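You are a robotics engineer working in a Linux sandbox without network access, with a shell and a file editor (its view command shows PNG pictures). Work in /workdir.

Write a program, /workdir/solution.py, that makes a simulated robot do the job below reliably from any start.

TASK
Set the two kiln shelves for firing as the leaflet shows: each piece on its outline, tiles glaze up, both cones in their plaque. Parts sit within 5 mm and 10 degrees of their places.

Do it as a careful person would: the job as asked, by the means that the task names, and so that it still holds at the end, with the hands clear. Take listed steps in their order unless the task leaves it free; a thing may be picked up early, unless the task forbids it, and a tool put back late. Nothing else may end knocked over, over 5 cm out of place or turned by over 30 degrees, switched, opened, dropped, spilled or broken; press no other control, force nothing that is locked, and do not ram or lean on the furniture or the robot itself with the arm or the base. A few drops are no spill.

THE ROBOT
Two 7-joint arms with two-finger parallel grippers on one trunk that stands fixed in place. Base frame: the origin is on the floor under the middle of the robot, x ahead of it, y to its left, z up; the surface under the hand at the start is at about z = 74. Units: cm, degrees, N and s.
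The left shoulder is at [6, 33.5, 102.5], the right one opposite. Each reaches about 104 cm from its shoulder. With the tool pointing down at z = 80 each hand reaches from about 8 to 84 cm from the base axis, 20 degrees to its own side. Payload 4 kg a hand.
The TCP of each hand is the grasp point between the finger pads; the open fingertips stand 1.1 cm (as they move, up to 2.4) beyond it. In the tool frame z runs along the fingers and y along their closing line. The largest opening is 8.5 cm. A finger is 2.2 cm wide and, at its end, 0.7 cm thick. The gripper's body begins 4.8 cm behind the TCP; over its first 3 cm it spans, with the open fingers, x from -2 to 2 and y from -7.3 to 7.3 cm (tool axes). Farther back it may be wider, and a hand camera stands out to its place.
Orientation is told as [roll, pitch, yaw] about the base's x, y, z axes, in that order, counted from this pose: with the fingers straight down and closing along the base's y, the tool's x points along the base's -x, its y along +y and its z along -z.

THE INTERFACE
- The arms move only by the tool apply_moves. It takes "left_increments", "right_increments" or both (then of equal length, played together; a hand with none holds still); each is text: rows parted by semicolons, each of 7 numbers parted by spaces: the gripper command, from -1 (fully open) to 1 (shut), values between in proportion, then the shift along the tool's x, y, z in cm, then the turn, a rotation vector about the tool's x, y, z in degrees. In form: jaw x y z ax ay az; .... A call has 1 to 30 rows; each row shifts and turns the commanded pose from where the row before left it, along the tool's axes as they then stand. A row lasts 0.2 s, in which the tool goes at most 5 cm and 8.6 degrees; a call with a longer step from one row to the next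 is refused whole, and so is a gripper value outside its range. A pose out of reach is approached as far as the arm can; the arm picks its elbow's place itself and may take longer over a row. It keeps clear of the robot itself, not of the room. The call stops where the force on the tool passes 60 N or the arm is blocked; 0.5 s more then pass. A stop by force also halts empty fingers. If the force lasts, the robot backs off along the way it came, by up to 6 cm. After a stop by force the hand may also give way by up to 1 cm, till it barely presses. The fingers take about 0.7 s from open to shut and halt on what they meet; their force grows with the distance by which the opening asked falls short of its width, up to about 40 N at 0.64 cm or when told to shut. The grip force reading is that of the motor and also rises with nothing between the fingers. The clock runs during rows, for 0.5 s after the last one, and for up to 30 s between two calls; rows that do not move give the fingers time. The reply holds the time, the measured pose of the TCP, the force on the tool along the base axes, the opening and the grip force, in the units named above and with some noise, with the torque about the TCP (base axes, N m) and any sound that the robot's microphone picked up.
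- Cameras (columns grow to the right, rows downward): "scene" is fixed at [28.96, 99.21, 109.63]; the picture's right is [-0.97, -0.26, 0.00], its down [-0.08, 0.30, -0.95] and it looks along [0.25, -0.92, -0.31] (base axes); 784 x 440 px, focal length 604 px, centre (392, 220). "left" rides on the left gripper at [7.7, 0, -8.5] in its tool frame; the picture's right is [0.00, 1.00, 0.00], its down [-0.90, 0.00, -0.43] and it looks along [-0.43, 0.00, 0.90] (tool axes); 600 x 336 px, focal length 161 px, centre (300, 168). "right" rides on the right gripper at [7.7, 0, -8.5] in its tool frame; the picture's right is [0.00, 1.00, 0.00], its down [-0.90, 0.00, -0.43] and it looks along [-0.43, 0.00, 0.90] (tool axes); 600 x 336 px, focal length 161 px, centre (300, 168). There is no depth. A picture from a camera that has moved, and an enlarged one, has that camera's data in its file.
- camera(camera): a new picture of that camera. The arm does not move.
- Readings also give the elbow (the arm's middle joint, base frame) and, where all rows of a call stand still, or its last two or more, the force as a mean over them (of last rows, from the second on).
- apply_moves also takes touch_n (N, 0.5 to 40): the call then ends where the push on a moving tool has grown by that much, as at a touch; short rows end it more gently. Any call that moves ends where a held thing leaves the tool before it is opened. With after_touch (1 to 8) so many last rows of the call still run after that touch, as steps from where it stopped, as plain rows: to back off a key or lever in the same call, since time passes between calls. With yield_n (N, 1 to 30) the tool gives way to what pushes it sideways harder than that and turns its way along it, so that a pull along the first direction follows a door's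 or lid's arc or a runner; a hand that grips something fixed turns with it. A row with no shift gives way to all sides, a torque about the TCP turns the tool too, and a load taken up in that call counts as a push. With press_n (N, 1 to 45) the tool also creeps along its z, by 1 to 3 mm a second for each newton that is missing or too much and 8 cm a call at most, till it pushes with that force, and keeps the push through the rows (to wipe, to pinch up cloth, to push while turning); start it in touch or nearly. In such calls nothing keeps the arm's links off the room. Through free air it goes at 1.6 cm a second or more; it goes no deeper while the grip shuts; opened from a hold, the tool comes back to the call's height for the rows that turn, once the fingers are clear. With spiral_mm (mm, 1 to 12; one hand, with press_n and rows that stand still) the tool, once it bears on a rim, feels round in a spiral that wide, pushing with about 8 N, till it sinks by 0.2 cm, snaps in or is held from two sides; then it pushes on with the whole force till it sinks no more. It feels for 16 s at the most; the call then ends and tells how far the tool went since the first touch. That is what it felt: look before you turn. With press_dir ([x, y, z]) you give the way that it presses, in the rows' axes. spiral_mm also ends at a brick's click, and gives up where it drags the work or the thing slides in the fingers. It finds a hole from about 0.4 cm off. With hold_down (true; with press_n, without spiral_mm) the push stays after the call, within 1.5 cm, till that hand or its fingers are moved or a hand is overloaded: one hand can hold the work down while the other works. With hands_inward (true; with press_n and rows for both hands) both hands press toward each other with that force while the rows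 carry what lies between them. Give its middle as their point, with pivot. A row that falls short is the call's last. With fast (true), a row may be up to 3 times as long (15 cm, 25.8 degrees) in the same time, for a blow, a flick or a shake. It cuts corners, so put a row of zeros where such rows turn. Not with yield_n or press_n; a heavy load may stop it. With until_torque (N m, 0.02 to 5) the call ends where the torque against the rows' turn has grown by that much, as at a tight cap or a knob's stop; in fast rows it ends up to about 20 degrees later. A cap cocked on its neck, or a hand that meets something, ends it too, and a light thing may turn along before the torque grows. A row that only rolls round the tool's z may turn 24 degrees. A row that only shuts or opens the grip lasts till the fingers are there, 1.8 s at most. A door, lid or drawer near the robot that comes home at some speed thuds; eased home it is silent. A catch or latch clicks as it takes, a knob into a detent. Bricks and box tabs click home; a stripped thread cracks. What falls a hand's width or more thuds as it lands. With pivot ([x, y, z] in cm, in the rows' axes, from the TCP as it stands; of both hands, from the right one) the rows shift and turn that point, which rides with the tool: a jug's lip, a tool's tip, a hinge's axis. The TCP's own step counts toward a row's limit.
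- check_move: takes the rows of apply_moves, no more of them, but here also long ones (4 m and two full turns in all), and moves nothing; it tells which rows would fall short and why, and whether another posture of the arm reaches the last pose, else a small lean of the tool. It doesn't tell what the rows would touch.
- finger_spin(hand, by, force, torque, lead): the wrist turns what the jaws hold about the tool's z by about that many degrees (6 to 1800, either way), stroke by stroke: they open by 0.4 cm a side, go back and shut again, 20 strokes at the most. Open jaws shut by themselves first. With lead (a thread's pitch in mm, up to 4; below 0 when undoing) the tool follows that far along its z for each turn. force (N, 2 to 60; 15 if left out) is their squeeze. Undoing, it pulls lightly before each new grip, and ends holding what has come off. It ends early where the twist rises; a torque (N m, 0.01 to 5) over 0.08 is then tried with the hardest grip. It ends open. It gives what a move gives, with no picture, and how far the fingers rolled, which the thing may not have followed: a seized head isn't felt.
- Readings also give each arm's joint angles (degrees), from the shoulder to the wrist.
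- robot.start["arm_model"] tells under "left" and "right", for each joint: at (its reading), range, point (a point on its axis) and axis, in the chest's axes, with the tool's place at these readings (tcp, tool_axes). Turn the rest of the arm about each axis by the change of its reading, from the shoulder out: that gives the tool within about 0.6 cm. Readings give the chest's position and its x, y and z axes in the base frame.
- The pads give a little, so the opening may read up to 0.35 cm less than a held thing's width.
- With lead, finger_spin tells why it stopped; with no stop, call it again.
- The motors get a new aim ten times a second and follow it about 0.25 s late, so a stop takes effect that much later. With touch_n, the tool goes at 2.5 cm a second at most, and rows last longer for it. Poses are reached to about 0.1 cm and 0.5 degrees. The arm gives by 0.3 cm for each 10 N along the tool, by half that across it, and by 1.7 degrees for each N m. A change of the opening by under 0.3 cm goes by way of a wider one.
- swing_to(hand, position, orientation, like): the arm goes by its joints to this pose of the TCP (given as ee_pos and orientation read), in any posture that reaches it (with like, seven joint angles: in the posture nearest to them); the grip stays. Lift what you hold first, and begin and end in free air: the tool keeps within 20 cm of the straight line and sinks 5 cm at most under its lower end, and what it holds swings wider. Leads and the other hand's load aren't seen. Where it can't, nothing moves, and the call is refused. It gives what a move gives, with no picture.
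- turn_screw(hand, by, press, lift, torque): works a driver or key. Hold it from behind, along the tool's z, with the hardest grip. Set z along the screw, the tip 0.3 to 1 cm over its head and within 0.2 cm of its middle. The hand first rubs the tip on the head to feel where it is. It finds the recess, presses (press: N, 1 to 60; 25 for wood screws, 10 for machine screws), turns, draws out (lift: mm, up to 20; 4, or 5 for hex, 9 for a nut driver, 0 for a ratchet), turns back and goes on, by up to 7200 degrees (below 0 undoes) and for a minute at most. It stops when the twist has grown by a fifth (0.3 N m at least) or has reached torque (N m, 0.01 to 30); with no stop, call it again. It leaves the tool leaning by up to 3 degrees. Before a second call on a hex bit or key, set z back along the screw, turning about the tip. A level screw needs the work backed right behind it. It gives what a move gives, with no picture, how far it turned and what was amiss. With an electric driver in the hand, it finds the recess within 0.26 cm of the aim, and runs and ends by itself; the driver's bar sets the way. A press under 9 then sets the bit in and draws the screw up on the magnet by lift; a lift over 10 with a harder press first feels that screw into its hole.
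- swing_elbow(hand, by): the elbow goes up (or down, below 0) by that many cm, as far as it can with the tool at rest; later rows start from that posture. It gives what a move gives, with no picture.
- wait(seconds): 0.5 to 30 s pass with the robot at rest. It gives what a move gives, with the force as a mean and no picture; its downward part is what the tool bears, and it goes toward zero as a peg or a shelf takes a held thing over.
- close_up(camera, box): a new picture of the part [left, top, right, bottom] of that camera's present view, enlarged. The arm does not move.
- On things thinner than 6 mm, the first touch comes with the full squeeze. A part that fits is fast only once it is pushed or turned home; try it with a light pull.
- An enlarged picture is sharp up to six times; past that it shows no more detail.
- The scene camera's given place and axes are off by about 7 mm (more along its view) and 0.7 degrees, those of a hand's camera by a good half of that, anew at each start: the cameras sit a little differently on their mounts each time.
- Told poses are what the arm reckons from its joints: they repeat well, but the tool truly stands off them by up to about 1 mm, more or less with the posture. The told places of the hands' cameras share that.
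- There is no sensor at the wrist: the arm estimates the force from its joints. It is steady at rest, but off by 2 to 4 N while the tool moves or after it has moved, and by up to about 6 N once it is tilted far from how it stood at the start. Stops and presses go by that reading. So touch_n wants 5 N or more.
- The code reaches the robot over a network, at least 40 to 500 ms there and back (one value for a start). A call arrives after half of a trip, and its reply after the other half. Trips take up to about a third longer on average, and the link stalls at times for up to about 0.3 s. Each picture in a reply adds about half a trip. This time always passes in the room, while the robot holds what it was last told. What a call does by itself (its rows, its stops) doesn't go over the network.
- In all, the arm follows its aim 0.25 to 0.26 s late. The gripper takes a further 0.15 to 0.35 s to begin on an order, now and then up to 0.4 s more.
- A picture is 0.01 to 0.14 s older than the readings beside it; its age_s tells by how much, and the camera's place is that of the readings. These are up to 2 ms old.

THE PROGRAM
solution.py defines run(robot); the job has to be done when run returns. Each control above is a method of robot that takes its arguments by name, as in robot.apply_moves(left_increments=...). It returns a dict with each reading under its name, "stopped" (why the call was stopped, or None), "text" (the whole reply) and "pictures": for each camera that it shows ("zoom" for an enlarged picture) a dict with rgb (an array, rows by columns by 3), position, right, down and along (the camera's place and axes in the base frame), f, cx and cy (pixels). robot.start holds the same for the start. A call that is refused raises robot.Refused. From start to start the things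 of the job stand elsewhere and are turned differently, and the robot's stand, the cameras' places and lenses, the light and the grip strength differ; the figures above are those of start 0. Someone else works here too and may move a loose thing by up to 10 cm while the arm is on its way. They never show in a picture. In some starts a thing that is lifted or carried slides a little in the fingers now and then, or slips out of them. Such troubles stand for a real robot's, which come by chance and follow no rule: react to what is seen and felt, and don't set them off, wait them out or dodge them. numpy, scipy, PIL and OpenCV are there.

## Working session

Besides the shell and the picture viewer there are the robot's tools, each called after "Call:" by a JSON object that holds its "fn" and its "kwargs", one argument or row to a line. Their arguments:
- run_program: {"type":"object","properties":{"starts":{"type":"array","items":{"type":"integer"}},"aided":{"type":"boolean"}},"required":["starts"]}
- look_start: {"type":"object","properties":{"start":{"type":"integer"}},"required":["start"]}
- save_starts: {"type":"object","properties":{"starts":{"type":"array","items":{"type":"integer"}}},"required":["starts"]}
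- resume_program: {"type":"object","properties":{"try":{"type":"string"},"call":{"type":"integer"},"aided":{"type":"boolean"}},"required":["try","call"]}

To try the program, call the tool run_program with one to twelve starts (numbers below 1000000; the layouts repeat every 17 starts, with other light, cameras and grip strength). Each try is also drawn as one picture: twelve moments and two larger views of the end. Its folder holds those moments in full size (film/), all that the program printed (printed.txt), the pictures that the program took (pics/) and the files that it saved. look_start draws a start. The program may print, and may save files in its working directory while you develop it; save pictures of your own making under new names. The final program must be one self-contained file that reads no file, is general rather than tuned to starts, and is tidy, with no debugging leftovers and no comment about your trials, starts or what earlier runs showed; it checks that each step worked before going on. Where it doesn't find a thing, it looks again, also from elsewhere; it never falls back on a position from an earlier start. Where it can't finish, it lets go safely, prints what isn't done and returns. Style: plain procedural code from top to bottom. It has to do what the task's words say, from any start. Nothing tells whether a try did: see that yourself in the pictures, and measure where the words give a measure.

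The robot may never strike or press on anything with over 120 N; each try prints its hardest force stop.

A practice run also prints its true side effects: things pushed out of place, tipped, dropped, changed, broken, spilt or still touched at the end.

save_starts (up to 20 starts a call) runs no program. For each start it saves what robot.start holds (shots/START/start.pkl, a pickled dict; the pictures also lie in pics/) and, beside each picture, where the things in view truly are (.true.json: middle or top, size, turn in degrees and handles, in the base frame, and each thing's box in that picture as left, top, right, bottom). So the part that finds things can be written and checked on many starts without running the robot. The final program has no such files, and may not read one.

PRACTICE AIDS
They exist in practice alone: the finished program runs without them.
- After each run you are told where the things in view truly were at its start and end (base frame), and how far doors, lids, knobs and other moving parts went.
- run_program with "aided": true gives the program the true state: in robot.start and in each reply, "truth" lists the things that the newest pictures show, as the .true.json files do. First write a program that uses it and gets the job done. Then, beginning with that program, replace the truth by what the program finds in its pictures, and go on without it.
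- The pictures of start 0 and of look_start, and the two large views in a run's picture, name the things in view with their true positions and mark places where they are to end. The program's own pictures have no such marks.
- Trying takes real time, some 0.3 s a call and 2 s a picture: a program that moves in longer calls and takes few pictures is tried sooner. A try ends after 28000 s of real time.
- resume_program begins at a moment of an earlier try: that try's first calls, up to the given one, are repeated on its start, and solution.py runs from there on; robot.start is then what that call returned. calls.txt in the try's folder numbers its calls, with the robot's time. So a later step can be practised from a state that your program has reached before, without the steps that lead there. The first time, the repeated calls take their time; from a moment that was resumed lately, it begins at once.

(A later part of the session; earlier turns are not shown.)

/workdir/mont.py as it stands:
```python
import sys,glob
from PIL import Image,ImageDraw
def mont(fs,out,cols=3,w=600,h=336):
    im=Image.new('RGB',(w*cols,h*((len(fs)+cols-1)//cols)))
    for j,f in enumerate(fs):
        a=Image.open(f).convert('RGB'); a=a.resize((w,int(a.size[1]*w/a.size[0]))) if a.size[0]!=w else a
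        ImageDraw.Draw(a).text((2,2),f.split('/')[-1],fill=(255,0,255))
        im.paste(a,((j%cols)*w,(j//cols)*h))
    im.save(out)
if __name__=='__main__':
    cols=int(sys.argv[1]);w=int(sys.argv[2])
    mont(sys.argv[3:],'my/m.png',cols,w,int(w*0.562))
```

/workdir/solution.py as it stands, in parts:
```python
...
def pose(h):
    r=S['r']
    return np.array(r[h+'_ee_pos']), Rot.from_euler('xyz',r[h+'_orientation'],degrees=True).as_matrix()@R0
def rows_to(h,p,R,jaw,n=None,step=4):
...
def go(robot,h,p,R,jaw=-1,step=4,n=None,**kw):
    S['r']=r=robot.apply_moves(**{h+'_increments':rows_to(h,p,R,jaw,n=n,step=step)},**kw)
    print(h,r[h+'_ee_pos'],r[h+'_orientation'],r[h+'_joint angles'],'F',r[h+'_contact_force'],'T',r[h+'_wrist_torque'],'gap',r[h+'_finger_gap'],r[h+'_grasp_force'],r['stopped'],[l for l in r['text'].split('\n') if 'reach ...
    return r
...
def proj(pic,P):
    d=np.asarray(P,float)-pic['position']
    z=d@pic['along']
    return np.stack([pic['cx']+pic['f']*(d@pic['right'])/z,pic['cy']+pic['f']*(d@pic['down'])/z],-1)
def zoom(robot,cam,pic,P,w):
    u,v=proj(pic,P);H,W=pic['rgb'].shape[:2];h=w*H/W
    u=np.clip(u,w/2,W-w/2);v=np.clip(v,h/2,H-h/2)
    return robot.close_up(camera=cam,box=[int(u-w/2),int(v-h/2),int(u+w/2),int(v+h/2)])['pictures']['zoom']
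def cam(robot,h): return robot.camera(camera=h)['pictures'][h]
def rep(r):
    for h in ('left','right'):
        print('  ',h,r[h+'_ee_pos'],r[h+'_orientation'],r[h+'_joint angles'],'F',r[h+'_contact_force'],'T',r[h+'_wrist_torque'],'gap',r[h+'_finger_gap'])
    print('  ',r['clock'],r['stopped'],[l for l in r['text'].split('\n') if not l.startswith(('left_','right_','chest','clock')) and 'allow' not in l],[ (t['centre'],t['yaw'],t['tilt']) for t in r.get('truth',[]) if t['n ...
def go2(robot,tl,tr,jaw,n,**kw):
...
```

```bash
cd /workdir; cat runs/007_start0/printed.txt | cut -c1-330
```

```text
left [43.68, 37.73, 94.99] [0.2, 0.1, 113.3] [-11.1, 16.1, -4.6, 106.6, 1.3, 57.4, 72.6] F [0.5, -0.1, 1.2] T [0.1, -0.11, 0.16] gap 5.52 0.1 None []
right [56.06, 8.3, 95.07] [0.0, 0.1, -67.1] [27.8, 57.6, -41.6, 39.6, 34.0, 90.5, 60.0] F [1.4, 0.3, -1.2] T [-0.03, 0.17, 0.07] gap 5.52 0.0 None []
   left [43.65, 37.68, 78.76] [-0.1, 0.0, 112.6] [-9.9, 33.7, -3.6, 118.6, 4.3, 27.7, 70.4] F [1.3, 0.6, 0.1] T [0.0, 0.17, 0.08] gap 5.52
   right [56.22, 8.25, 78.77] [0.0, 0.1, -67.1] [25.6, 65.7, -37.8, 54.1, 36.4, 69.9, 55.5] F [0.8, -0.6, 0.4] T [0.09, 0.07, -0.04] gap 5.52
   8.9 None [] [([49.9, 23.0, 78.2], -67.0, 0)]
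   left [44.05, 36.67, 78.73] [0.0, -0.4, 113.1] [-7.6, 34.1, -3.0, 117.8, 4.3, 28.4, 68.2] F [-7.1, 20.5, 3.7] T [0.04, -0.02, -0.09] gap 5.55
   right [56.11, 8.93, 78.79] [-0.1, -0.6, -67.0] [27.0, 66.3, -37.3, 52.2, 36.4, 71.2, 55.4] F [6.9, -16.7, 3.3] T [0.03, 0.27, 0.36] gap 5.55
   12.0 None [] [([50.0, 22.8, 78.2], -67.0, 0)]
   left [44.06, 36.66, 78.73] [0.0, -0.4, 113.1] [-7.6, 34.1, -3.0, 117.8, 4.3, 28.4, 68.2] F [-6.7, 20.0, 3.3] T [0.08, 0.0, -0.07] gap 5.55
   right [56.12, 8.92, 78.79] [-0.1, -0.6, -67.0] [27.0, 66.4, -37.3, 52.1, 36.4, 71.2, 55.4] F [6.8, -18.0, 2.7] T [0.06, 0.22, 0.42] gap 5.55
   13.6 None [] [([50.0, 22.8, 78.2], -67.0, 0)]
   left [44.05, 36.51, 81.46] [0.3, -0.7, 113.2] [-7.5, 30.6, -3.4, 116.4, 4.2, 33.7, 67.9] F [-6.6, 17.2, -3.7] T [0.4, -0.07, 0.04] gap 5.55
   right [56.14, 8.79, 81.24] [-0.2, -0.9, -67.0] [27.2, 64.6, -37.5, 51.0, 35.7, 74.0, 56.1] F [9.0, -19.7, -4.8] T [0.18, 0.26, 0.49] gap 5.52
   15.4 None [] [([50.0, 22.6, 80.8], -67.0, 1)]
   left [44.06, 36.51, 81.46] [0.3, -0.6, 113.2] [-7.6, 30.6, -3.5, 116.4, 4.1, 33.6, 68.0] F [-6.4, 17.7, -3.5] T [0.24, -0.09, 0.04] gap 5.55
   right [56.13, 8.78, 81.34] [-0.2, -0.9, -67.0] [27.2, 64.6, -37.5, 50.9, 35.6, 74.1, 56.1] F [8.6, -18.6, -5.6] T [0.05, 0.2, 0.47] gap 5.52
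   18.1 None [] [([50.1, 22.6, 80.9], -67.0, 0)]
   left [44.18, 36.51, 85.53] [0.3, -0.7, 113.2] [-8.2, 25.8, -4.3, 113.8, 3.7, 40.9, 68.4] F [-7.1, 20.0, -2.2] T [-0.2, -0.07, 0.12] gap 5.55
   right [56.22, 8.79, 85.37] [-0.1, -0.9, -67.0] [27.6, 62.1, -37.9, 48.2, 34.4, 78.6, 57.4] F [7.6, -19.2, -4.5] T [0.06, 0.16, 0.35] gap 5.52
   19.9 None [] [([50.2, 22.6, 84.9], -67.0, 1)]
   left [56.81, 0.41, 85.84] [0.1, -1.2, 90.5] [28.3, 50.3, -10.2, 64.2, 9.6, 66.9, 50.7] F [-0.6, 11.6, -2.6] T [0.23, -0.1, -0.19] gap 5.52
   right [58.16, -29.72, 85.22] [-0.4, -0.6, -88.4] [-16.1, 45.4, -35.2, 85.1, 29.1, 59.2, 65.2] F [1.1, -10.6, -2.0] T [-0.17, 0.17, 0.35] gap 5.52
   26.0 None [] [([56.1, -14.7, 82.3], -88.0, 47)]
   left [43.17, 36.0, 85.32] [0.5, -0.7, 112.2] [-9.8, 25.4, -7.3, 115.5, 5.6, 40.1, 66.8] F [-5.8, 12.0, -3.0] T [0.18, -0.12, -0.2] gap 5.52
   right [56.67, 9.07, 85.4] [0.0, -1.5, -66.6] [29.4, 62.1, -34.0, 46.2, 31.6, 78.9, 59.4] F [7.6, -12.6, -5.2] T [-0.25, 0.13, 0.39] gap 5.48
   32.1 None [] [([48.6, 22.0, 82.1], -64.0, 48)]
   left [43.1, 35.9, 83.5] [0.6, -1.0, 111.7] [-9.1, 27.6, -6.9, 116.7, 6.6, 36.9, 66.0] F [0.5, 0.1, 0.2] T [-0.11, 0.09, 0.09] gap 5.52
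   right [56.6, 9.14, 83.66] [0.2, -1.8, -66.3] [29.5, 62.8, -33.3, 47.9, 32.0, 76.5, 59.0] F [1.9, -0.1, -0.8] T [-0.09, 0.33, 0.01] gap 5.52
   33.7 stopped in row 6 (left hand): the force on the tool changed by as much as was asked; the commanded pose now lies on the row's line, as far along as the tool got ["stopped in row 6 (left hand): the force on the tool changed by as much as was asked; the commanded pose now lies on the row's line, as far along as the tool go
```

```bash
cd /workdir; cat > lib1.py <<'E'
import numpy as np
from scipy.spatial.transform import Rotation as Rot
R0=np.diag([-1.,1,-1]);Z=np.array([0,0,1.])
S={};CMD={}
def E(r,p,y): return Rot.from_euler('xyz',[r,p,y],degrees=True).as_matrix()@R0
def pose(h):
    r=S['r']
    return np.array(r[h+'_ee_pos']), E(*r[h+'_orientation'])
def init(robot):
    S['r']=robot.start;S['robot']=robot
    for h in ('left','right'): CMD[h]=pose(h)
def rep(r,hs):
    for h in hs:
        print('  ',h,r[h+'_ee_pos'],r[h+'_orientation'],np.round(r[h+'_joint angles']).astype(int).tolist(),'F',r[h+'_contact_force'],'T',r[h+'_wrist_torque'],'gap',r[h+'_finger_gap'],'err',np.round(pose(h)[0]-CMD[h][0],2))
    print('  ',r['clock'],[l for l in r['text'].split('\n') if not l.startswith(('left_','right_','chest','clock')) and 'allow' not in l],[ (t['centre'],t['yaw'],t['tilt']) for t in r.get('truth',[]) if t['name']=='upper shelf'])
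def play(paths,jaw,**kw):
    args={}
    for h,ps in paths.items():
        p0,Ra=CMD[h];rows=[]
        for p,R in ps:
            rows.append(' '.join('%.4f'%v for v in [jaw,*(Ra.T@(p-p0)),*Rot.from_matrix(Ra.T@R).as_rotvec(degrees=True)]));p0,Ra=p,R
        args[h+'_increments']=';'.join(rows);CMD[h]=(p0,Ra)
    S['r']=r=S['robot'].apply_moves(**args,**kw)
    rep(r,paths)
    if r['stopped'] or 'out of reach' in r['text']:
        for h in paths: CMD[h]=pose(h)
def go(h,p,e,jaw=-1,**kw):
    p0,Ra=CMD[h];p=np.array(p,float)
    e0=Rot.from_matrix(Ra@R0).as_euler('xyz',degrees=True)
    c=180 if h=='left' else -180
    e0[2]=(e0[2]-c+(-140 if 0 else 0)+180+(30 if h=='left' else -30))%360-180+c-(30 if h=='left' else -30)
    e=np.array(e,float)
    n=int(max(1,np.ceil(np.linalg.norm(p-p0)/4),np.ceil(np.linalg.norm(e-e0)/8)))
    ps=[(p0+(p-p0)*s,E(*(e0+(e-e0)*s))) for s in np.arange(1,n+1)/n]
    for k in range(0,n,30): play({h:ps[k:k+30]},jaw,**kw)
def cam(h): return S['robot'].camera(camera=h)['pictures'][h]
def proj(pic,P):
    d=np.asarray(P,float)-pic['position']
    z=d@pic['along']
    return np.stack([pic['cx']+pic['f']*(d@pic['right'])/z,pic['cy']+pic['f']*(d@pic['down'])/z],-1)
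def zoom(cam,pic,P,w):
    u,v=proj(pic,P);H,W=pic['rgb'].shape[:2];h=w*H/W
    u=np.clip(u,w/2,W-w/2);v=np.clip(v,h/2,H-h/2)
    return S['robot'].close_up(camera=cam,box=[int(u-w/2),int(v-h/2),int(u+w/2),int(v+h/2)])['pictures']['zoom']
E
cat lib1.py > solution.py; cat >> solution.py <<'E'
LEAN={'left':12,'right':12}
def hands(st):
    x,y,z,yaw,out=st
    res={}
    for h,yw in (('left',yaw+180),('right',yaw)):
        R=E(0,LEAN[h],yw)
        n=np.array([np.cos(np.radians(yw)),np.sin(np.radians(yw)),0])
        edge=np.array([x,y,z])+n*(14+out)
        res[h]=(edge-R[:,0]*1.1+R[:,2]*(1.9-1.1),R,yw)
    return res
def carry(a,b,n,**kw):
    a=np.array(a,float);b=np.array(b,float)
    s=np.arange(1,n+1)/n;s=s*s*(3-2*s)
    hs=[hands(a+(b-a)*t) for t in s]
    play({h:[q[h][:2] for q in hs] for h in ('left','right')},-1,**kw)
    return b
def run(robot):
    init(robot)
    st=np.array([49.9,23,77.5+12,-67,1.0])
    for h,(p,R,yw) in hands(st).items(): go(h,p,(0,LEAN[h],yw))
    st=carry(st,[49.9,23,77.5,-67,1],8)
    st=carry(st,[49.9,23,77.5,-67,0],4)
    st=carry(st,[49.9,23,77.5,-67,-0.5],4)
    st=carry(st,[49.9,23,85,-67,-0.5],10)
    cam('scene');cam('left');cam('right')
    st=carry(st,[58,-14.5,85,-89,-0.5],30)
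    st=carry(st,[48,-12.5,85,-130,-0.5],30)
    st=carry(st,[48,-12.5,85,-180,-0.5],30)
    cam('scene')
    st=carry(st,[48,-12.5,85,-90,-0.5],30)
    st=carry(st,[48,-12.5,85,-10,-0.5],30)
    cam('scene')
    st=carry(st,[49.9,23,85,-67,-0.5],30)
    st=carry(st,[49.9,23,77.5,-67,-0.5],10)
    st=carry(st,[49.9,23,77.5,-67,1],10)
    st=carry(st,[49.9,23,89,-67,1],10)
E
```

```text
(no output)
```

Call:
{"fn": "run_program", "kwargs": {
  "starts": [0],
  "aided": true
}}

```text
start 0: the program crashed; ended at 32 s after 14 calls; force stops 0; side effects: ks upper is still touched; picture: runs/008_start0/film.png
truly, at the start (base frame, cm): bottom shelf middle [58.0, -14.5, 75.1], turned -89.0 degrees; upper shelf middle [49.9, 23.0, 78.2], turned -67.0 degrees; small hexagon middle [40.5, -23.6, 74.5], turned -2.0 degrees; small hexagon middle [69.3, -55.6, 74.5], turned 91.0 degrees; small hexagon middle [75.9, -27.3, 74.5], turned -124.0 degrees; small hexagon middle [45.8, -35.8, 74.5], turned -137.0 degrees; small hexagon middle [44.0, -45.9, 74.5], turned 149.0 degrees; small hexagon middle [60.3, -41.5, 74.5], turned 56.0 degrees; small hexagon middle [70.8, -46.4, 74.5], turned 178.0 degrees; small hexagon middle [87.4, -44.4, 74.5], turned 101.0 degrees; shelf prop middle [68.7, -37.6, 76.5], turned 119.0 degrees; shelf prop middle [75.1, -0.7, 76.5], turned -137.0 degrees; shelf prop middle [74.5, -17.0, 76.5], turned -29.0 degrees; shelf prop middle [70.5, 6.8, 76.5], turned -159.0 degrees; small oblong middle [75.1, 46.4, 74.5], turned 95.0 degrees; short liner middle [80.7, 36.8, 74.5], turned -92.0 degrees
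truly, at the end (base frame, cm): bottom shelf middle [58.0, -14.5, 75.1], turned -89.0 degrees; upper shelf middle [47.7, -12.2, 84.9], turned -161.0 degrees; small hexagon middle [40.5, -23.6, 74.5], turned -2.0 degrees; small hexagon middle [75.9, -27.3, 74.5], turned -124.0 degrees; small hexagon middle [45.8, -35.8, 74.5], turned -137.0 degrees; small hexagon middle [44.0, -45.9, 74.5], turned 149.0 degrees; small hexagon middle [60.3, -41.5, 74.5], turned 56.0 degrees; small hexagon middle [87.4, -44.4, 74.5], turned 101.0 degrees; shelf prop middle [68.7, -37.6, 76.5], turned 119.0 degrees; shelf prop middle [75.1, -0.7, 76.5], turned -137.0 degrees; shelf prop middle [74.5, -17.0, 76.5], turned -29.0 degrees; shelf prop middle [70.5, 6.8, 76.5], turned -159.0 degrees; small oblong middle [75.1, 46.4, 74.5], turned 95.0 degrees; short liner middle [80.7, 36.8, 74.5], turned -92.0 degrees; witness cone middle [44.3, 43.3, 77.1], turned -142.0 degrees; small oblong middle [71.1, 18.9, 74.5], turned -48.0 degrees
, 22.9, 78.2], -67.0, 0)]
   left [44.1, 36.57, 83.83] [0.2, 12.0, 113.0] [-21, 27, -8, 118, -14, 34, 93] F [-2.8, 8.5, -2.7] T [-0.08, 0.0, -0.11] gap 8.53 err [-0.17  0.31 -0.16]
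   right [55.87, 9.11, 83.69] [-0.3, 11.6, -67.2] [19, 62, -43, 56, 28, 68, 62] F [4.9, -9.4, -5.1] T [0.23, 0.28, 0.14] gap 8.53 err [ 0.34 -0.63 -0.3 ]
   13.9 [] [([50.0, 22.8, 85.5], -67.0, 0)]
   left [57.69, 0.51, 83.64] [0.1, 11.6, 91.1] [23, 48, -8, 74, -6, 53, 64] F [-1.1, 9.2, -3.0] T [-0.07, -0.06, -0.06] gap 8.53 err [-0.06  0.6  -0.35]
   right [58.26, -29.46, 83.8] [-0.1, 11.9, -89.2] [-27, 50, -43, 86, 24, 55, 72] F [3.4, -8.2, -3.6] T [0.04, 0.53, -0.18] gap 8.53 err [ 0.01 -0.55 -0.19]
   21.0 [] [([57.9, -14.5, 85.3], -89.0, 1)]
   left [57.66, -0.83, 83.7] [0.2, 11.6, 50.2] [20, 56, -16, 60, 2, 68, 99] F [5.4, 7.1, -3.2] T [0.12, 0.06, 0.09] gap 8.53 err [ 0.4   0.63 -0.29]
   right [38.38, -23.8, 83.75] [-0.6, 11.6, -130.4] [-16, 24, -30, 132, 13, 19, 26] F [-3.4, -6.8, -4.2] T [-0.06, 0.25, -0.16] gap 8.53 err [-0.36 -0.26 -0.24]
   27.6 [] [([48.0, -12.3, 85.1], -130.0, 1)]
   left [61.93, -7.15, 83.91] [0.0, 11.6, 19.7] [31, 80, -17, 2, 7, 105, 126] F [11.4, 3.3, -2.0] T [0.15, -0.05, 0.26] gap 8.53 err [-0.48  5.35 -0.08]
   right [33.52, -17.15, 83.72] [0.4, 11.4, -161.4] [34, 18, 1, 138, 12, 14, -25] F [-8.6, -4.1, -4.9] T [-0.1, 0.3, 0.38] gap 8.53 err [-0.07 -4.65 -0.27]
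   31.8 ['left hand out of reach, approached as far as the arm can: row 18 (row 18: joint 4 at its end (1 is at the shoulder); short by 0.6 cm and 2.0 degrees)'] [([47.7, -12.2, 85.0], -161.0, 3)]
Traceback (most recent call last):
  File "solution.py", line 74, in run
    st=carry(st,[48,-12.5,85,-90,-0.5],30)
  File "solution.py", line 59, in carry
    play({h:[q[h][:2] for q in hs] for h in ('left','right')},-1,**kw)
    ~~~~^^^^^^^^^^^^^^^^^^^^^^^^^^^^^^^^^^^^^^^^^^^^^^^^^^^^^^^^^^^^^^
  File "solution.py", line 23, in play
    S['r']=r=S['robot'].apply_moves(**args,**kw)
             ~~~~~~~~~~~~~~~~~~~~~~^^^^^^^^^^^^^
Refused: row 1 steps farther than a row can; nothing moved
```

```bash
cd /workdir; cat runs/008_start0/printed.txt | cut -c1-250 | head -24
```

```text
   left [43.66, 37.63, 88.51] [0.0, 12.1, 113.1] [-24, 22, -9, 116, -13, 42, 92] F [-0.2, -0.4, 1.3] T [0.22, -0.1, 0.15] gap 8.53 err [-0.02 -0.01  0.02]
   3.6 [] [([49.9, 23.0, 78.2], -67.0, 0)]
   right [56.04, 8.45, 88.48] [-0.3, 11.9, -67.3] [18, 59, -44, 53, 27, 74, 63] F [0.7, 0.4, -1.1] T [-0.06, 0.09, -0.03] gap 8.53 err [-0.08  0.09 -0.01]
   6.3 [] [([49.9, 23.0, 78.2], -67.0, 0)]
   left [43.7, 37.6, 76.46] [0.2, 12.1, 112.9] [-25, 38, -12, 121, -14, 21, 96] F [0.7, 0.4, 1.6] T [-0.08, -0.12, 0.2] gap 8.53 err [ 0.02 -0.04 -0.03]
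   right [56.17, 8.36, 76.5] [-0.2, 11.9, -67.1] [18, 67, -40, 59, 29, 60, 62] F [2.0, 0.1, 1.1] T [-0.08, 0.39, -0.11] gap 8.53 err [0.05 0.   0.01]
   8.5 [] [([49.9, 23.0, 78.2], -67.0, 0)]
   left [44.02, 36.75, 76.49] [0.1, 12.0, 112.8] [-23, 38, -10, 121, -16, 20, 97] F [-0.3, 3.3, 1.3] T [-0.15, -0.15, 0.0] gap 8.53 err [-0.05  0.03  0.  ]
   right [55.77, 9.28, 76.55] [-0.2, 11.9, -67.1] [19, 67, -40, 59, 29, 60, 62] F [2.5, -0.2, 0.1] T [-0.09, 0.32, 0.04] gap 8.53 err [0.04 0.   0.06]
   9.9 [] [([49.9, 23.0, 78.2], -67.0, 0)]
   left [44.07, 36.65, 76.51] [0.1, 12.0, 112.9] [-23, 38, -10, 121, -16, 21, 97] F [-4.6, 10.0, 2.1] T [-0.07, -0.2, -0.1] gap 8.53 err [-0.2   0.39  0.02]
   right [55.83, 9.2, 76.52] [-0.2, 11.8, -67.2] [19, 67, -40, 59, 29, 60, 62] F [5.1, -6.6, 1.2] T [-0.14, 0.32, 0.14] gap 8.53 err [ 0.3  -0.54  0.03]
   11.3 [] [([49.9, 22.9, 78.2], -67.0, 0)]
   left [44.1, 36.57, 83.83] [0.2, 12.0, 113.0] [-21, 27, -8, 118, -14, 34, 93] F [-2.8, 8.5, -2.7] T [-0.08, 0.0, -0.11] gap 8.53 err [-0.17  0.31 -0.16]
   right [55.87, 9.11, 83.69] [-0.3, 11.6, -67.2] [19, 62, -43, 56, 28, 68, 62] F [4.9, -9.4, -5.1] T [0.23, 0.28, 0.14] gap 8.53 err [ 0.34 -0.63 -0.3 ]
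   13.9 [] [([50.0, 22.8, 85.5], -67.0, 0)]
   left [57.69, 0.51, 83.64] [0.1, 11.6, 91.1] [23, 48, -8, 74, -6, 53, 64] F [-1.1, 9.2, -3.0] T [-0.07, -0.06, -0.06] gap 8.53 err [-0.06  0.6  -0.35]
   right [58.26, -29.46, 83.8] [-0.1, 11.9, -89.2] [-27, 50, -43, 86, 24, 55, 72] F [3.4, -8.2, -3.6] T [0.04, 0.53, -0.18] gap 8.53 err [ 0.01 -0.55 -0.19]
   21.0 [] [([57.9, -14.5, 85.3], -89.0, 1)]
   left [57.66, -0.83, 83.7] [0.2, 11.6, 50.2] [20, 56, -16, 60, 2, 68, 99] F [5.4, 7.1, -3.2] T [0.12, 0.06, 0.09] gap 8.53 err [ 0.4   0.63 -0.29]
   right [38.38, -23.8, 83.75] [-0.6, 11.6, -130.4] [-16, 24, -30, 132, 13, 19, 26] F [-3.4, -6.8, -4.2] T [-0.06, 0.25, -0.16] gap 8.53 err [-0.36 -0.26 -0.24]
   27.6 [] [([48.0, -12.3, 85.1], -130.0, 1)]
   left [61.93, -7.15, 83.91] [0.0, 11.6, 19.7] [31, 80, -17, 2, 7, 105, 126] F [11.4, 3.3, -2.0] T [0.15, -0.05, 0.26] gap 8.53 err [-0.48  5.35 -0.08]
   right [33.52, -17.15, 83.72] [0.4, 11.4, -161.4] [34, 18, 1, 138, 12, 14, -25] F [-8.6, -4.1, -4.9] T [-0.1, 0.3, 0.38] gap 8.53 err [-0.07 -4.65 -0.27]
```

```bash
cd /workdir; cat lib1.py > solution.py; cat >> solution.py <<'E'
import pickle
LOG=[]
def view(h,P,dist,yaw,pitch,w=None):
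    R=E(0,pitch,yaw)
    ax=R@np.array([-0.62,0,0.785]) if dist<0 else R@np.array([-0.30,0,0.954])
    c=np.array(P)-ax*abs(dist)
    go(h,c-R@np.array([7.7,0,-8.5]),(0,pitch,yaw))
    r=S['robot'].camera(camera=h);p=r['pictures'][h]
    z=zoom(h,p,P,w) if w else None
    LOG.append(dict(h=h,pic=p,zoom=z,r={k:v for k,v in S['r'].items() if k!='pictures'},truth=r.get('truth'),P=P))
    return r
def run(robot):
    init(robot)
    go('left',[35,45,98],(0,0,180))
    for yaw,pitch,d in [(-180,25,30),(-90,15,28),(-260,15,28),(-180,0,24),(-60,0,24)]:
        view('right',[58,-14.5,76.2],d,yaw,pitch,300)
    for yaw,pitch in [(-180,0),(-90,0)]:
        view('right',[45.8,-35.8,75],17,yaw,pitch,150)
    for yaw,pitch in [(-180,10),(-90,0)]:
        view('right',[68.7,-37.6,77],21,yaw,pitch,150)
    go('right',[35,-45,98],(0,0,-180))
    for yaw,pitch,d in [(180,25,28),(100,15,26),(270,15,26),(180,0,22),(60,0,22)]:
        view('left',[49.9,23,79],d,yaw,pitch,300)
    for yaw,pitch in [(100,0),(190,0),(280,0),(190,18)]:
        r=view('left',[44.3,43.3,77],21,yaw,pitch,150)
        print([t for t in r['truth'] if t['name'] in ('witness cone',) or 'pla' in t['name']])
    for yaw,pitch in [(100,0),(190,0),(280,0),(190,18)]:
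        r=view('left',[62,55,75],21,yaw,pitch,200)
        print([t for t in r['truth'] if t['name'] in ('witness cone',) or 'pla' in t['name']])
    for yaw,pitch in [(110,0),(190,10)]:
        r=view('left',[71,25,75],22,yaw,pitch,250)
    pickle.dump(LOG,open('my/geo0.pkl','wb'))
E
sed -i "s/^    rep(r,paths)/    if r['stopped'] or 'out of reach' in r['text']: rep(r,paths)/" solution.py
```

```text
(no output)
```

Call:
{"fn": "run_program", "kwargs": {
  "starts": [0],
  "aided": true
}}

```text
start 0: the program crashed; ended at 94 s after 74 calls; force stops 0; side effects: none; picture: runs/009_start0/film.png
truly, at the start (base frame, cm): bottom shelf middle [58.0, -14.5, 75.1], turned -89.0 degrees; upper shelf middle [49.9, 23.0, 78.2], turned -67.0 degrees; small hexagon middle [40.5, -23.6, 74.5], turned -2.0 degrees; small hexagon middle [69.3, -55.6, 74.5], turned 91.0 degrees; small hexagon middle [75.9, -27.3, 74.5], turned -124.0 degrees; small hexagon middle [45.8, -35.8, 74.5], turned -137.0 degrees; small hexagon middle [44.0, -45.9, 74.5], turned 149.0 degrees; small hexagon middle [60.3, -41.5, 74.5], turned 56.0 degrees; small hexagon middle [70.8, -46.4, 74.5], turned 178.0 degrees; small hexagon middle [87.4, -44.4, 74.5], turned 101.0 degrees; shelf prop middle [68.7, -37.6, 76.5], turned 119.0 degrees; shelf prop middle [75.1, -0.7, 76.5], turned -137.0 degrees; shelf prop middle [74.5, -17.0, 76.5], turned -29.0 degrees; shelf prop middle [70.5, 6.8, 76.5], turned -159.0 degrees; small oblong middle [75.1, 46.4, 74.5], turned 95.0 degrees; short liner middle [80.7, 36.8, 74.5], turned -92.0 degrees
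truly, at the end (base frame, cm): bottom shelf middle [58.0, -14.5, 75.1], turned -89.0 degrees; upper shelf middle [49.9, 23.0, 78.2], turned -67.0 degrees; small hexagon middle [40.5, -23.6, 74.5], turned -2.0 degrees; small hexagon middle [69.3, -55.6, 74.5], turned 91.0 degrees; small hexagon middle [75.9, -27.3, 74.5], turned -124.0 degrees; small hexagon middle [45.8, -35.8, 74.5], turned -137.0 degrees; small hexagon middle [44.0, -45.9, 74.5], turned 149.0 degrees; small hexagon middle [60.3, -41.5, 74.5], turned 56.0 degrees; small hexagon middle [70.8, -46.4, 74.5], turned 178.0 degrees; small hexagon middle [87.4, -44.4, 74.5], turned 101.0 degrees; shelf prop middle [68.7, -37.6, 76.5], turned 119.0 degrees; shelf prop middle [75.1, -0.7, 76.5], turned -137.0 degrees; shelf prop middle [74.5, -17.0, 76.5], turned -29.0 degrees; shelf prop middle [70.5, 6.8, 76.5], turned -159.0 degrees; small oblong middle [75.1, 46.4, 74.5], turned 95.0 degrees; short liner middle [80.7, 36.8, 74.5], turned -92.0 degrees
[]
[]
[]
[]
[]
[]
[]
[]
Traceback (most recent call last):
  File "solution.py", line 76, in run
    pickle.dump(LOG,open('my/geo0.pkl','wb'))
                    ~~~~^^^^^^^^^^^^^^^^^^^^
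FileNotFoundError: [Errno 2] No such file or directory: 'my/geo0.pkl'
```

```bash
cd /workdir; ls runs/009_start0 my
```

```text
my:
l.png
m.png
m0.png
m1.png
m2.png

runs/009_start0:
calls.txt
film
film.png
pics
printed.txt
solution.py
```

```bash
cd /workdir; ls runs/009_start0/pics/*zoom.png | wc -l; cat runs/009_start0/pics/004_zoom.json; python3 mont.py 4 450 runs/009_start0/pics/*zoom.png
```

```text
24cat: runs/009_start0/pics/004_zoom.json: No such file or directory
```

View /workdir/my/m.png

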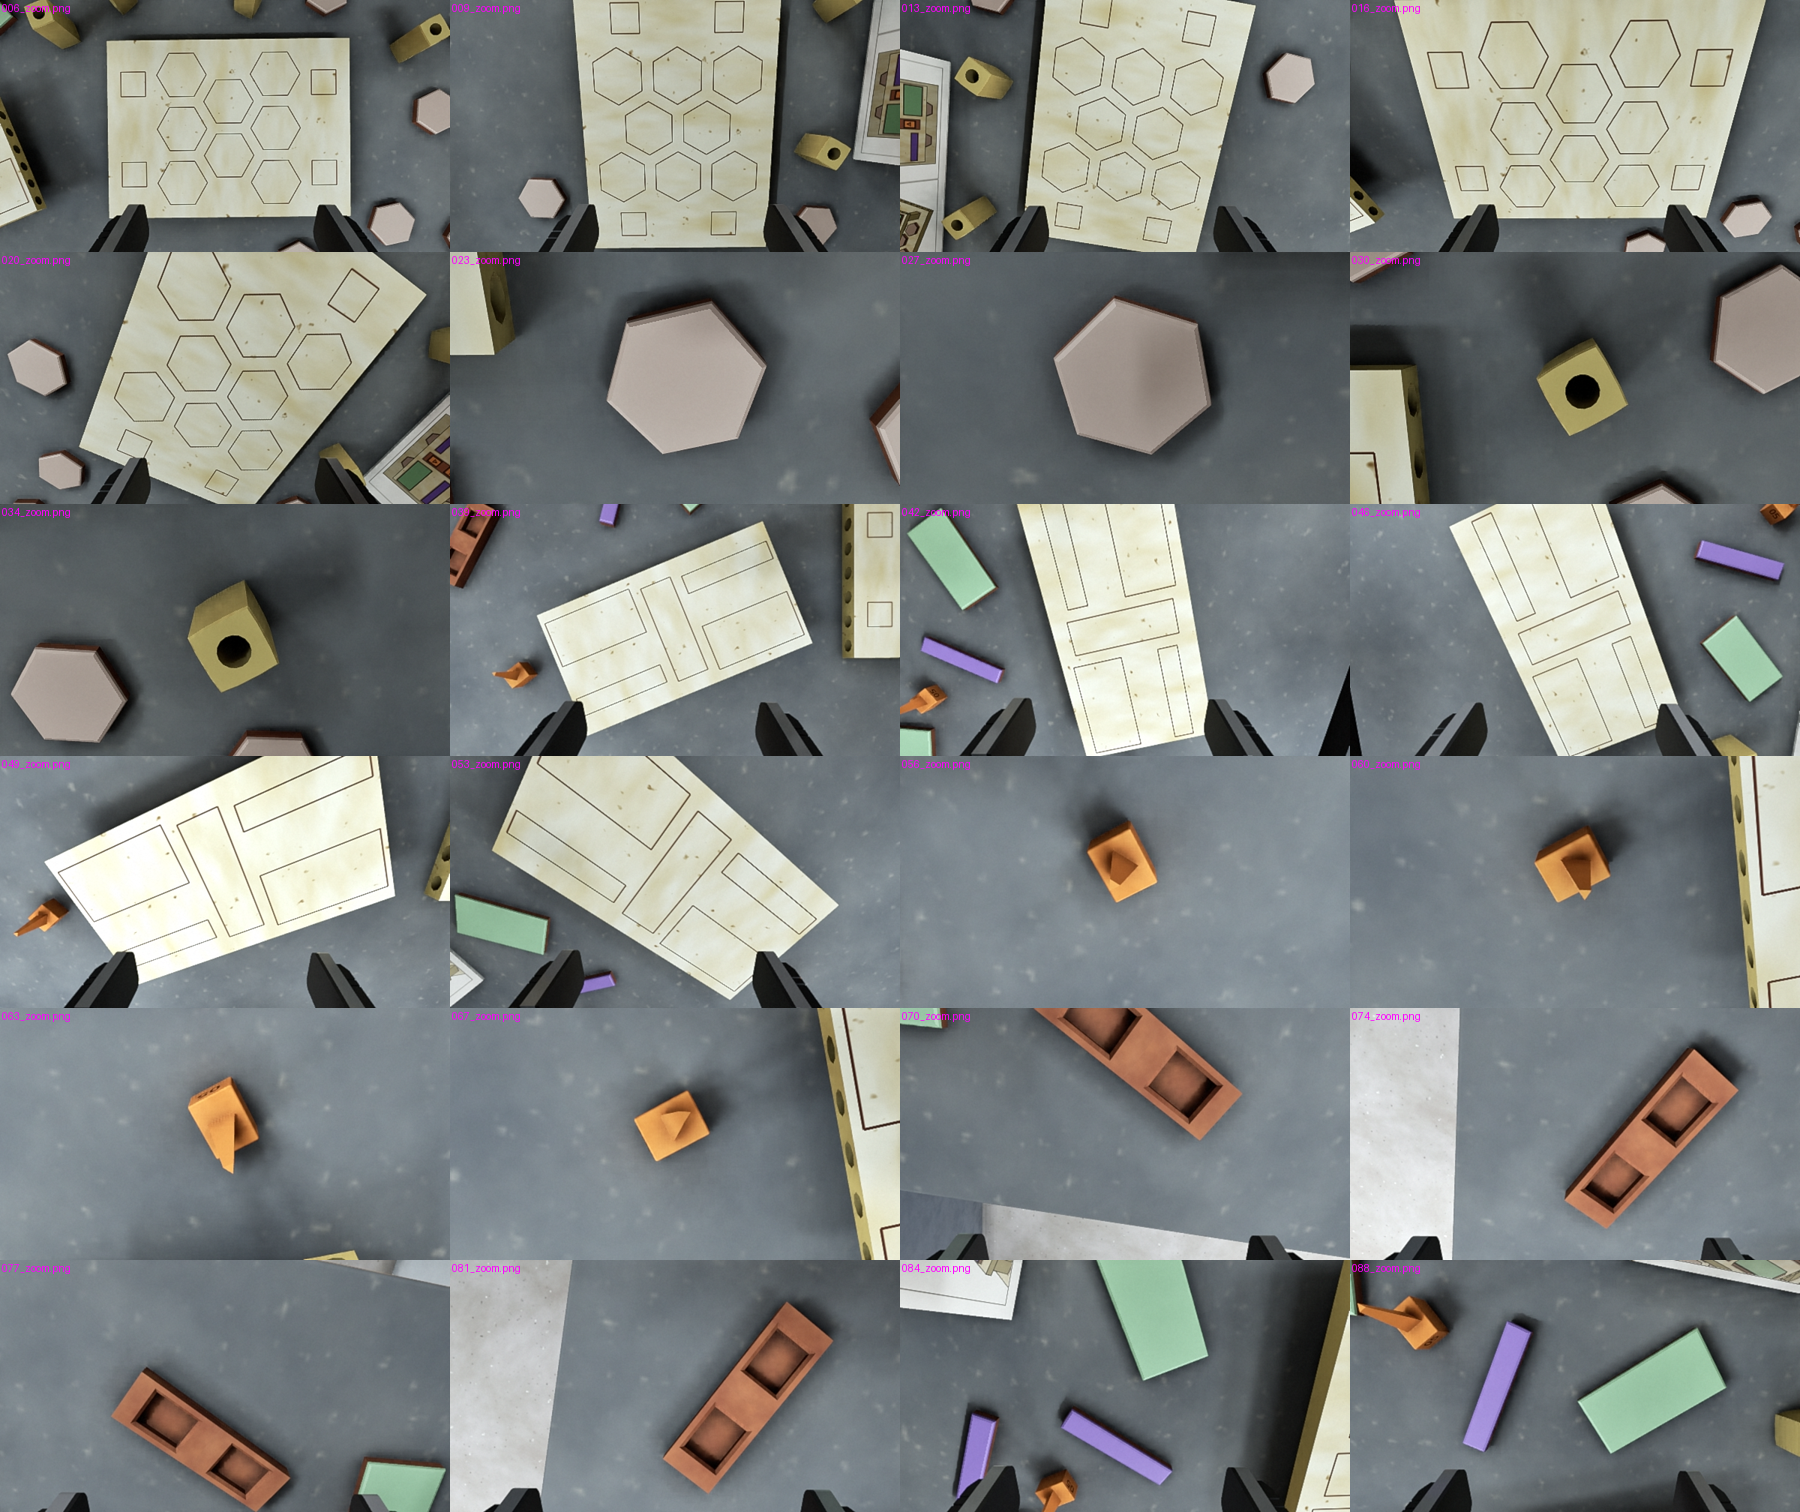

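```bash
cd /workdir; cat > off.py <<'E'
import json,glob,numpy as np,cv2
from PIL import Image
def load(f):
    j=json.load(open(f[:-4]+'.json'));p={k:(np.array(v) if isinstance(v,list) else v) for k,v in j.items()}
    p['rgb']=np.array(Image.open(f).convert('RGB'));return p
def proj(pic,P):
    d=np.asarray(P,float)-pic['position'];z=d@pic['along']
    return np.stack([pic['cx']+pic['f']*(d@pic['right'])/z,pic['cy']+pic['f']*(d@pic['down'])/z],-1)
def back(pic,uv,z):
    uv=np.asarray(uv,float)
    d=pic['along']+((uv[...,:1]-pic['cx'])*pic['right']+(uv[...,1:]-pic['cy'])*pic['down'])/pic['f']
    return pic['position']+d*((z-pic['position'][2])/d[...,2:])
E
python3 - <<'E'
from off import *
for f,(L,W) in (('006',(30,22)),('039',(28,15))):
    p=load(f'runs/009_start0/pics/{f}_zoom.png');print({k:v for k,v in p.items() if k!='rgb'})
    g=p['rgb'].astype(float).mean(2)
    m=(g>170).astype(np.uint8);m=cv2.morphologyEx(m,cv2.MORPH_CLOSE,np.ones((5,5)))
    c=max(cv2.findContours(m,cv2.RETR_EXTERNAL,cv2.CHAIN_APPROX_NONE)[0],key=cv2.contourArea)[:,0].astype(float)
    P=back(p,c+0.5,76.2 if L==30 else 79)
    print(cv2.minAreaRect(P[:,:2].astype(np.float32)))
    (cx,cy),(a,b),ang=cv2.minAreaRect(P[:,:2].astype(np.float32))
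    if a<b: ang+=90;a,b=b,a
    sx,sy=(a+.08)/L,(b+.08)/W
    u=np.array([np.cos(np.radians(ang)),np.sin(np.radians(ang))]);v=np.array([-u[1],u[0]])
    s=30
    U,V=np.meshgrid(np.arange(-16*s,16*s)/s,-np.arange(-12*s,12*s)/s)
    Q=np.dstack([cx+U*u[0]*sx+V*v[0]*sy,cy+U*u[1]*sx+V*v[1]*sy,U*0+(76.2 if L==30 else 79)])
    uv=(proj(p,Q)-0.5).astype(np.float32)
    r=cv2.remap(p['rgb'],uv[...,0],uv[...,1],cv2.INTER_CUBIC)
    Image.fromarray(r).save(f'my/rect{L}.png')
    gg=r.astype(np.float32).mean(2);d=(cv2.morphologyEx(gg,cv2.MORPH_BLACKHAT,np.ones((11,11)))>25).astype(np.uint8)
    n,lab,st,ce=cv2.connectedComponentsWithStats(1-d,connectivity=4)
    for i in range(1,n):
        if 3000<st[i,4]<70000:
            x,y,w,h=st[i,:4];print(round((x+(w-1)/2)/s-16,2),round(12-(y+(h-1)/2)/s,2),round(w/s,2),round(h/s,2))
E
```

```text
{'position': array([ 54.06, -14.43, 105.83]), 'right': array([-2.e-04, -1.e+00, -5.e-04]), 'down': array([-1.0e+00,  2.0e-04,  8.6e-03]), 'along': array([-8.6e-03,  6.0e-04, -1.0e+00]), 'f': 322.5, 'cx': 300.0, 'cy': 214.0, 'age_s': 0.035}
((57.72027587890625, -14.894291877746582), (21.70110511779785, 29.59554672241211), 0.5935449004173279)
-5.77 6.67 5.9 5.23
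5.78 6.68 5.87 5.2
-11.77 5.57 2.83 2.9
11.77 5.57 2.83 2.9
0.02 3.32 5.87 5.2
-5.77 -0.02 5.9 5.2
5.78 0.0 5.87 5.17
-0.02 -3.35 5.87 5.13
-5.78 -6.68 5.87 5.2
5.78 -6.67 5.87 5.17
-11.75 -5.58 2.87 2.87
11.78 -5.57 2.87 2.83
{'position': array([ 46.33,  22.82, 106.6 ]), 'right': array([-0.0012, -1.    , -0.0022]), 'down': array([-0.9999,  0.0012,  0.0129]), 'along': array([-0.0129,  0.0022, -0.9999]), 'f': 322.5, 'cx': 302.0, 'cy': 216.0, 'age_s': 0.033}
((50.156105041503906, 23.110950469970703), (14.922112464904785, 27.84932518005371), 22.404693603515625)
-8.27 3.57 10.23 5.17
0.02 -0.02 3.47 11.2
8.27 -3.58 10.23 5.13
-8.25 -4.18 10.2 2.0
```

Call:
{"fn": "save_starts", "kwargs": {
  "starts": [17,18,19,20,21,22,23,24,25,26,27,28,29,30,31,32,33,41,58,75]
}}

```text
shots/17: start.pkl, pics/000_scene.true.json, pics/000_right.true.json, pics/000_left.true.json
shots/18: start.pkl, pics/000_scene.true.json, pics/000_right.true.json, pics/000_left.true.json
shots/19: start.pkl, pics/000_scene.true.json, pics/000_right.true.json, pics/000_left.true.json
shots/20: start.pkl, pics/000_scene.true.json, pics/000_right.true.json, pics/000_left.true.json
shots/21: start.pkl, pics/000_scene.true.json, pics/000_right.true.json, pics/000_left.true.json
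shots/22: start.pkl, pics/000_scene.true.json, pics/000_right.true.json, pics/000_left.true.json
shots/23: start.pkl, pics/000_scene.true.json, pics/000_right.true.json, pics/000_left.true.json
shots/24: start.pkl, pics/000_scene.true.json, pics/000_right.true.json, pics/000_left.true.json
shots/25: start.pkl, pics/000_scene.true.json, pics/000_right.true.json, pics/000_left.true.json
shots/26: start.pkl, pics/000_scene.true.json, pics/000_right.true.json, pics/000_left.true.json
shots/27: start.pkl, pics/000_scene.true.json, pics/000_right.true.json, pics/000_left.true.json
shots/28: start.pkl, pics/000_scene.true.json, pics/000_right.true.json, pics/000_left.true.json
shots/29: start.pkl, pics/000_scene.true.json, pics/000_right.true.json, pics/000_left.true.json
shots/30: start.pkl, pics/000_scene.true.json, pics/000_right.true.json, pics/000_left.true.json
shots/31: start.pkl, pics/000_scene.true.json, pics/000_right.true.json, pics/000_left.true.json
shots/32: start.pkl, pics/000_scene.true.json, pics/000_right.true.json, pics/000_left.true.json
shots/33: start.pkl, pics/000_scene.true.json, pics/000_right.true.json, pics/000_left.true.json
shots/41: start.pkl, pics/000_scene.true.json, pics/000_right.true.json, pics/000_left.true.json
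shots/58: start.pkl, pics/000_scene.true.json, pics/000_right.true.json, pics/000_left.true.json
shots/75: start.pkl, pics/000_scene.true.json, pics/000_right.true.json, pics/000_left.true.json
```

```bash
cd /workdir; cat > col.py <<'E'
from off import *
import os
import collections
D=collections.defaultdict(list)
for s in sorted(map(int,os.listdir('shots'))):
  for h in ('left','right'):
    p=load(f'shots/{s}/pics/000_{h}.png');im=cv2.GaussianBlur(p['rgb'].astype(np.float32),(0,0),0.8)
    X,Y=np.meshgrid(np.arange(28,70,1.),np.arange(-45,45,1.));uv=proj(p,np.dstack([X,Y,X*0+74]).reshape(-1,3)).astype(int)
    uv=uv[(uv[:,0]>0)&(uv[:,0]<600)&(uv[:,1]>0)&(uv[:,1]<185)]
    c=im[uv[:,1],uv[:,0]];g=c.mean(1);c=c[g<np.percentile(g,60)];tb=np.median(c,0)
    D['table'].append(np.r_[np.log(tb[0]/tb[1]),np.log(tb[2]/tb[1]),np.log(tb.mean())])
    for t in json.load(open(f'shots/{s}/pics/000_{h}.true.json'))['things']:
        if 'box' not in t: continue
        P=np.array(t['centre'],float);P[2]=t['foot_top_z'][1]
        if 'prop' in t['name']: P[2]-=3
        u,v=proj(p,P).astype(int)
        if not(5<u<595 and 5<v<190): continue
        if 'shelf' in t['name'] and 'prop' not in t['name']: c=np.median(im[v-5:v+5,u-5:u+5].reshape(-1,3),0)
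        else: c=im[v,u]
        c=c/tb;D[t['name']].append(np.r_[np.log(c[0]/c[1]),np.log(c[2]/c[1]),np.log(c.mean())])
for k,v in D.items():
    v=np.array(v);print(k,len(v));print(np.percentile(v,[0,5,50,95,100],axis=0).T.round(2))
E
python3 col.py; python3 - <<'E'
import json
for s in (0,17,7,24,41):
    print([ (t['centre'],t['yaw']) for t in json.load(open(f'/workdir/shots/{s}/pics/000_left.true.json'))['things']][:5], json.load(open(f'/workdir/shots/{s}/pics/000_scene.json'))['position'])
E
```

```text
table 74
[[-0.14 -0.11 -0.05  0.02  0.06]
 [-0.08 -0.07  0.01  0.07  0.11]
 [ 4.28  4.34  4.56  4.76  4.81]]
bottom shelf 74
[[ 0.02  0.03  0.06  0.09  0.1 ]
 [-0.18 -0.16 -0.12 -0.08 -0.04]
 [ 0.5   0.55  0.65  0.74  0.85]]
upper shelf 64
[[ 0.02  0.03  0.06  0.09  0.1 ]
 [-0.18 -0.16 -0.13 -0.09 -0.07]
 [ 0.54  0.6   0.7   0.78  0.8 ]]
small hexagon 285
[[ 0.08  0.1   0.14  0.16  0.17]
 [-0.11 -0.09 -0.08 -0.05 -0.02]
 [ 0.35  0.4   0.5   0.61  0.71]]
shelf prop 75
[[ 0.07  0.09  0.15  0.2   0.23]
 [-0.83 -0.73 -0.54 -0.38 -0.36]
 [-0.64 -0.41  0.16  0.58  0.65]]
small oblong 21
[[-0.24 -0.24 -0.15 -0.1  -0.09]
 [-0.31 -0.29 -0.19 -0.14 -0.13]
 [-0.3  -0.09  0.53  0.59  0.59]]
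short liner 1
[[0.22 0.22 0.22 0.22 0.22]
 [0.47 0.47 0.47 0.47 0.47]
 [0.36 0.36 0.36 0.36 0.36]]
[([58.0, -14.5, 75.1], -89.0), ([49.9, 23.0, 78.2], -67.0), ([40.5, -23.6, 74.5], -2.0), ([69.3, -55.6, 74.5], 91.0), ([75.9, -27.3, 74.5], -124.0)] [28.96, 99.21, 109.63]
[([58.0, -14.5, 75.1], -89.0), ([49.9, 23.0, 78.2], -67.0), ([40.5, -23.6, 74.5], -2.0), ([69.3, -55.6, 74.5], 91.0), ([75.9, -27.3, 74.5], -124.0)] [29.15, 27.14, 190.76]
[([46.4, -23.7, 75.1], -8.0), ([57.4, 10.9, 78.2], -87.0), ([41.9, -46.4, 74.5], 129.0), ([54.7, -42.0, 74.5], -27.0), ([86.2, -43.9, 74.5], -51.0)] [15.08, 18.96, 223.83]
[([46.4, -23.7, 75.1], -8.0), ([57.4, 10.9, 78.2], -87.0), ([41.9, -46.4, 74.5], 129.0), ([54.7, -42.0, 74.5], -27.0), ([86.2, -43.9, 74.5], -51.0)] [23.92, 8.63, 191.43]
[([46.4, -23.7, 75.1], -8.0), ([57.4, 10.9, 78.2], -87.0), ([41.9, -46.4, 74.5], 129.0), ([54.7, -42.0, 74.5], -27.0), ([86.2, -43.9, 74.5], -51.0)] [31.99, 3.7, 194.59]
```

```bash
cd /workdir; python3 - <<'E'
from PIL import Image
import os
ss=[s for s in sorted(map(int,os.listdir('shots'))) if s>16]
im=Image.new('RGB',(450*4,180*10))
k=0
for s in ss:
    for h in ('left','right'):
        im.paste(Image.open(f'shots/{s}/pics/000_{h}.png').crop((0,0,600,240)).resize((450,180)),((k%4)*450,(k//4)*180));k+=1
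im.save('my/m.png')
E
```

```text
(no output)
```

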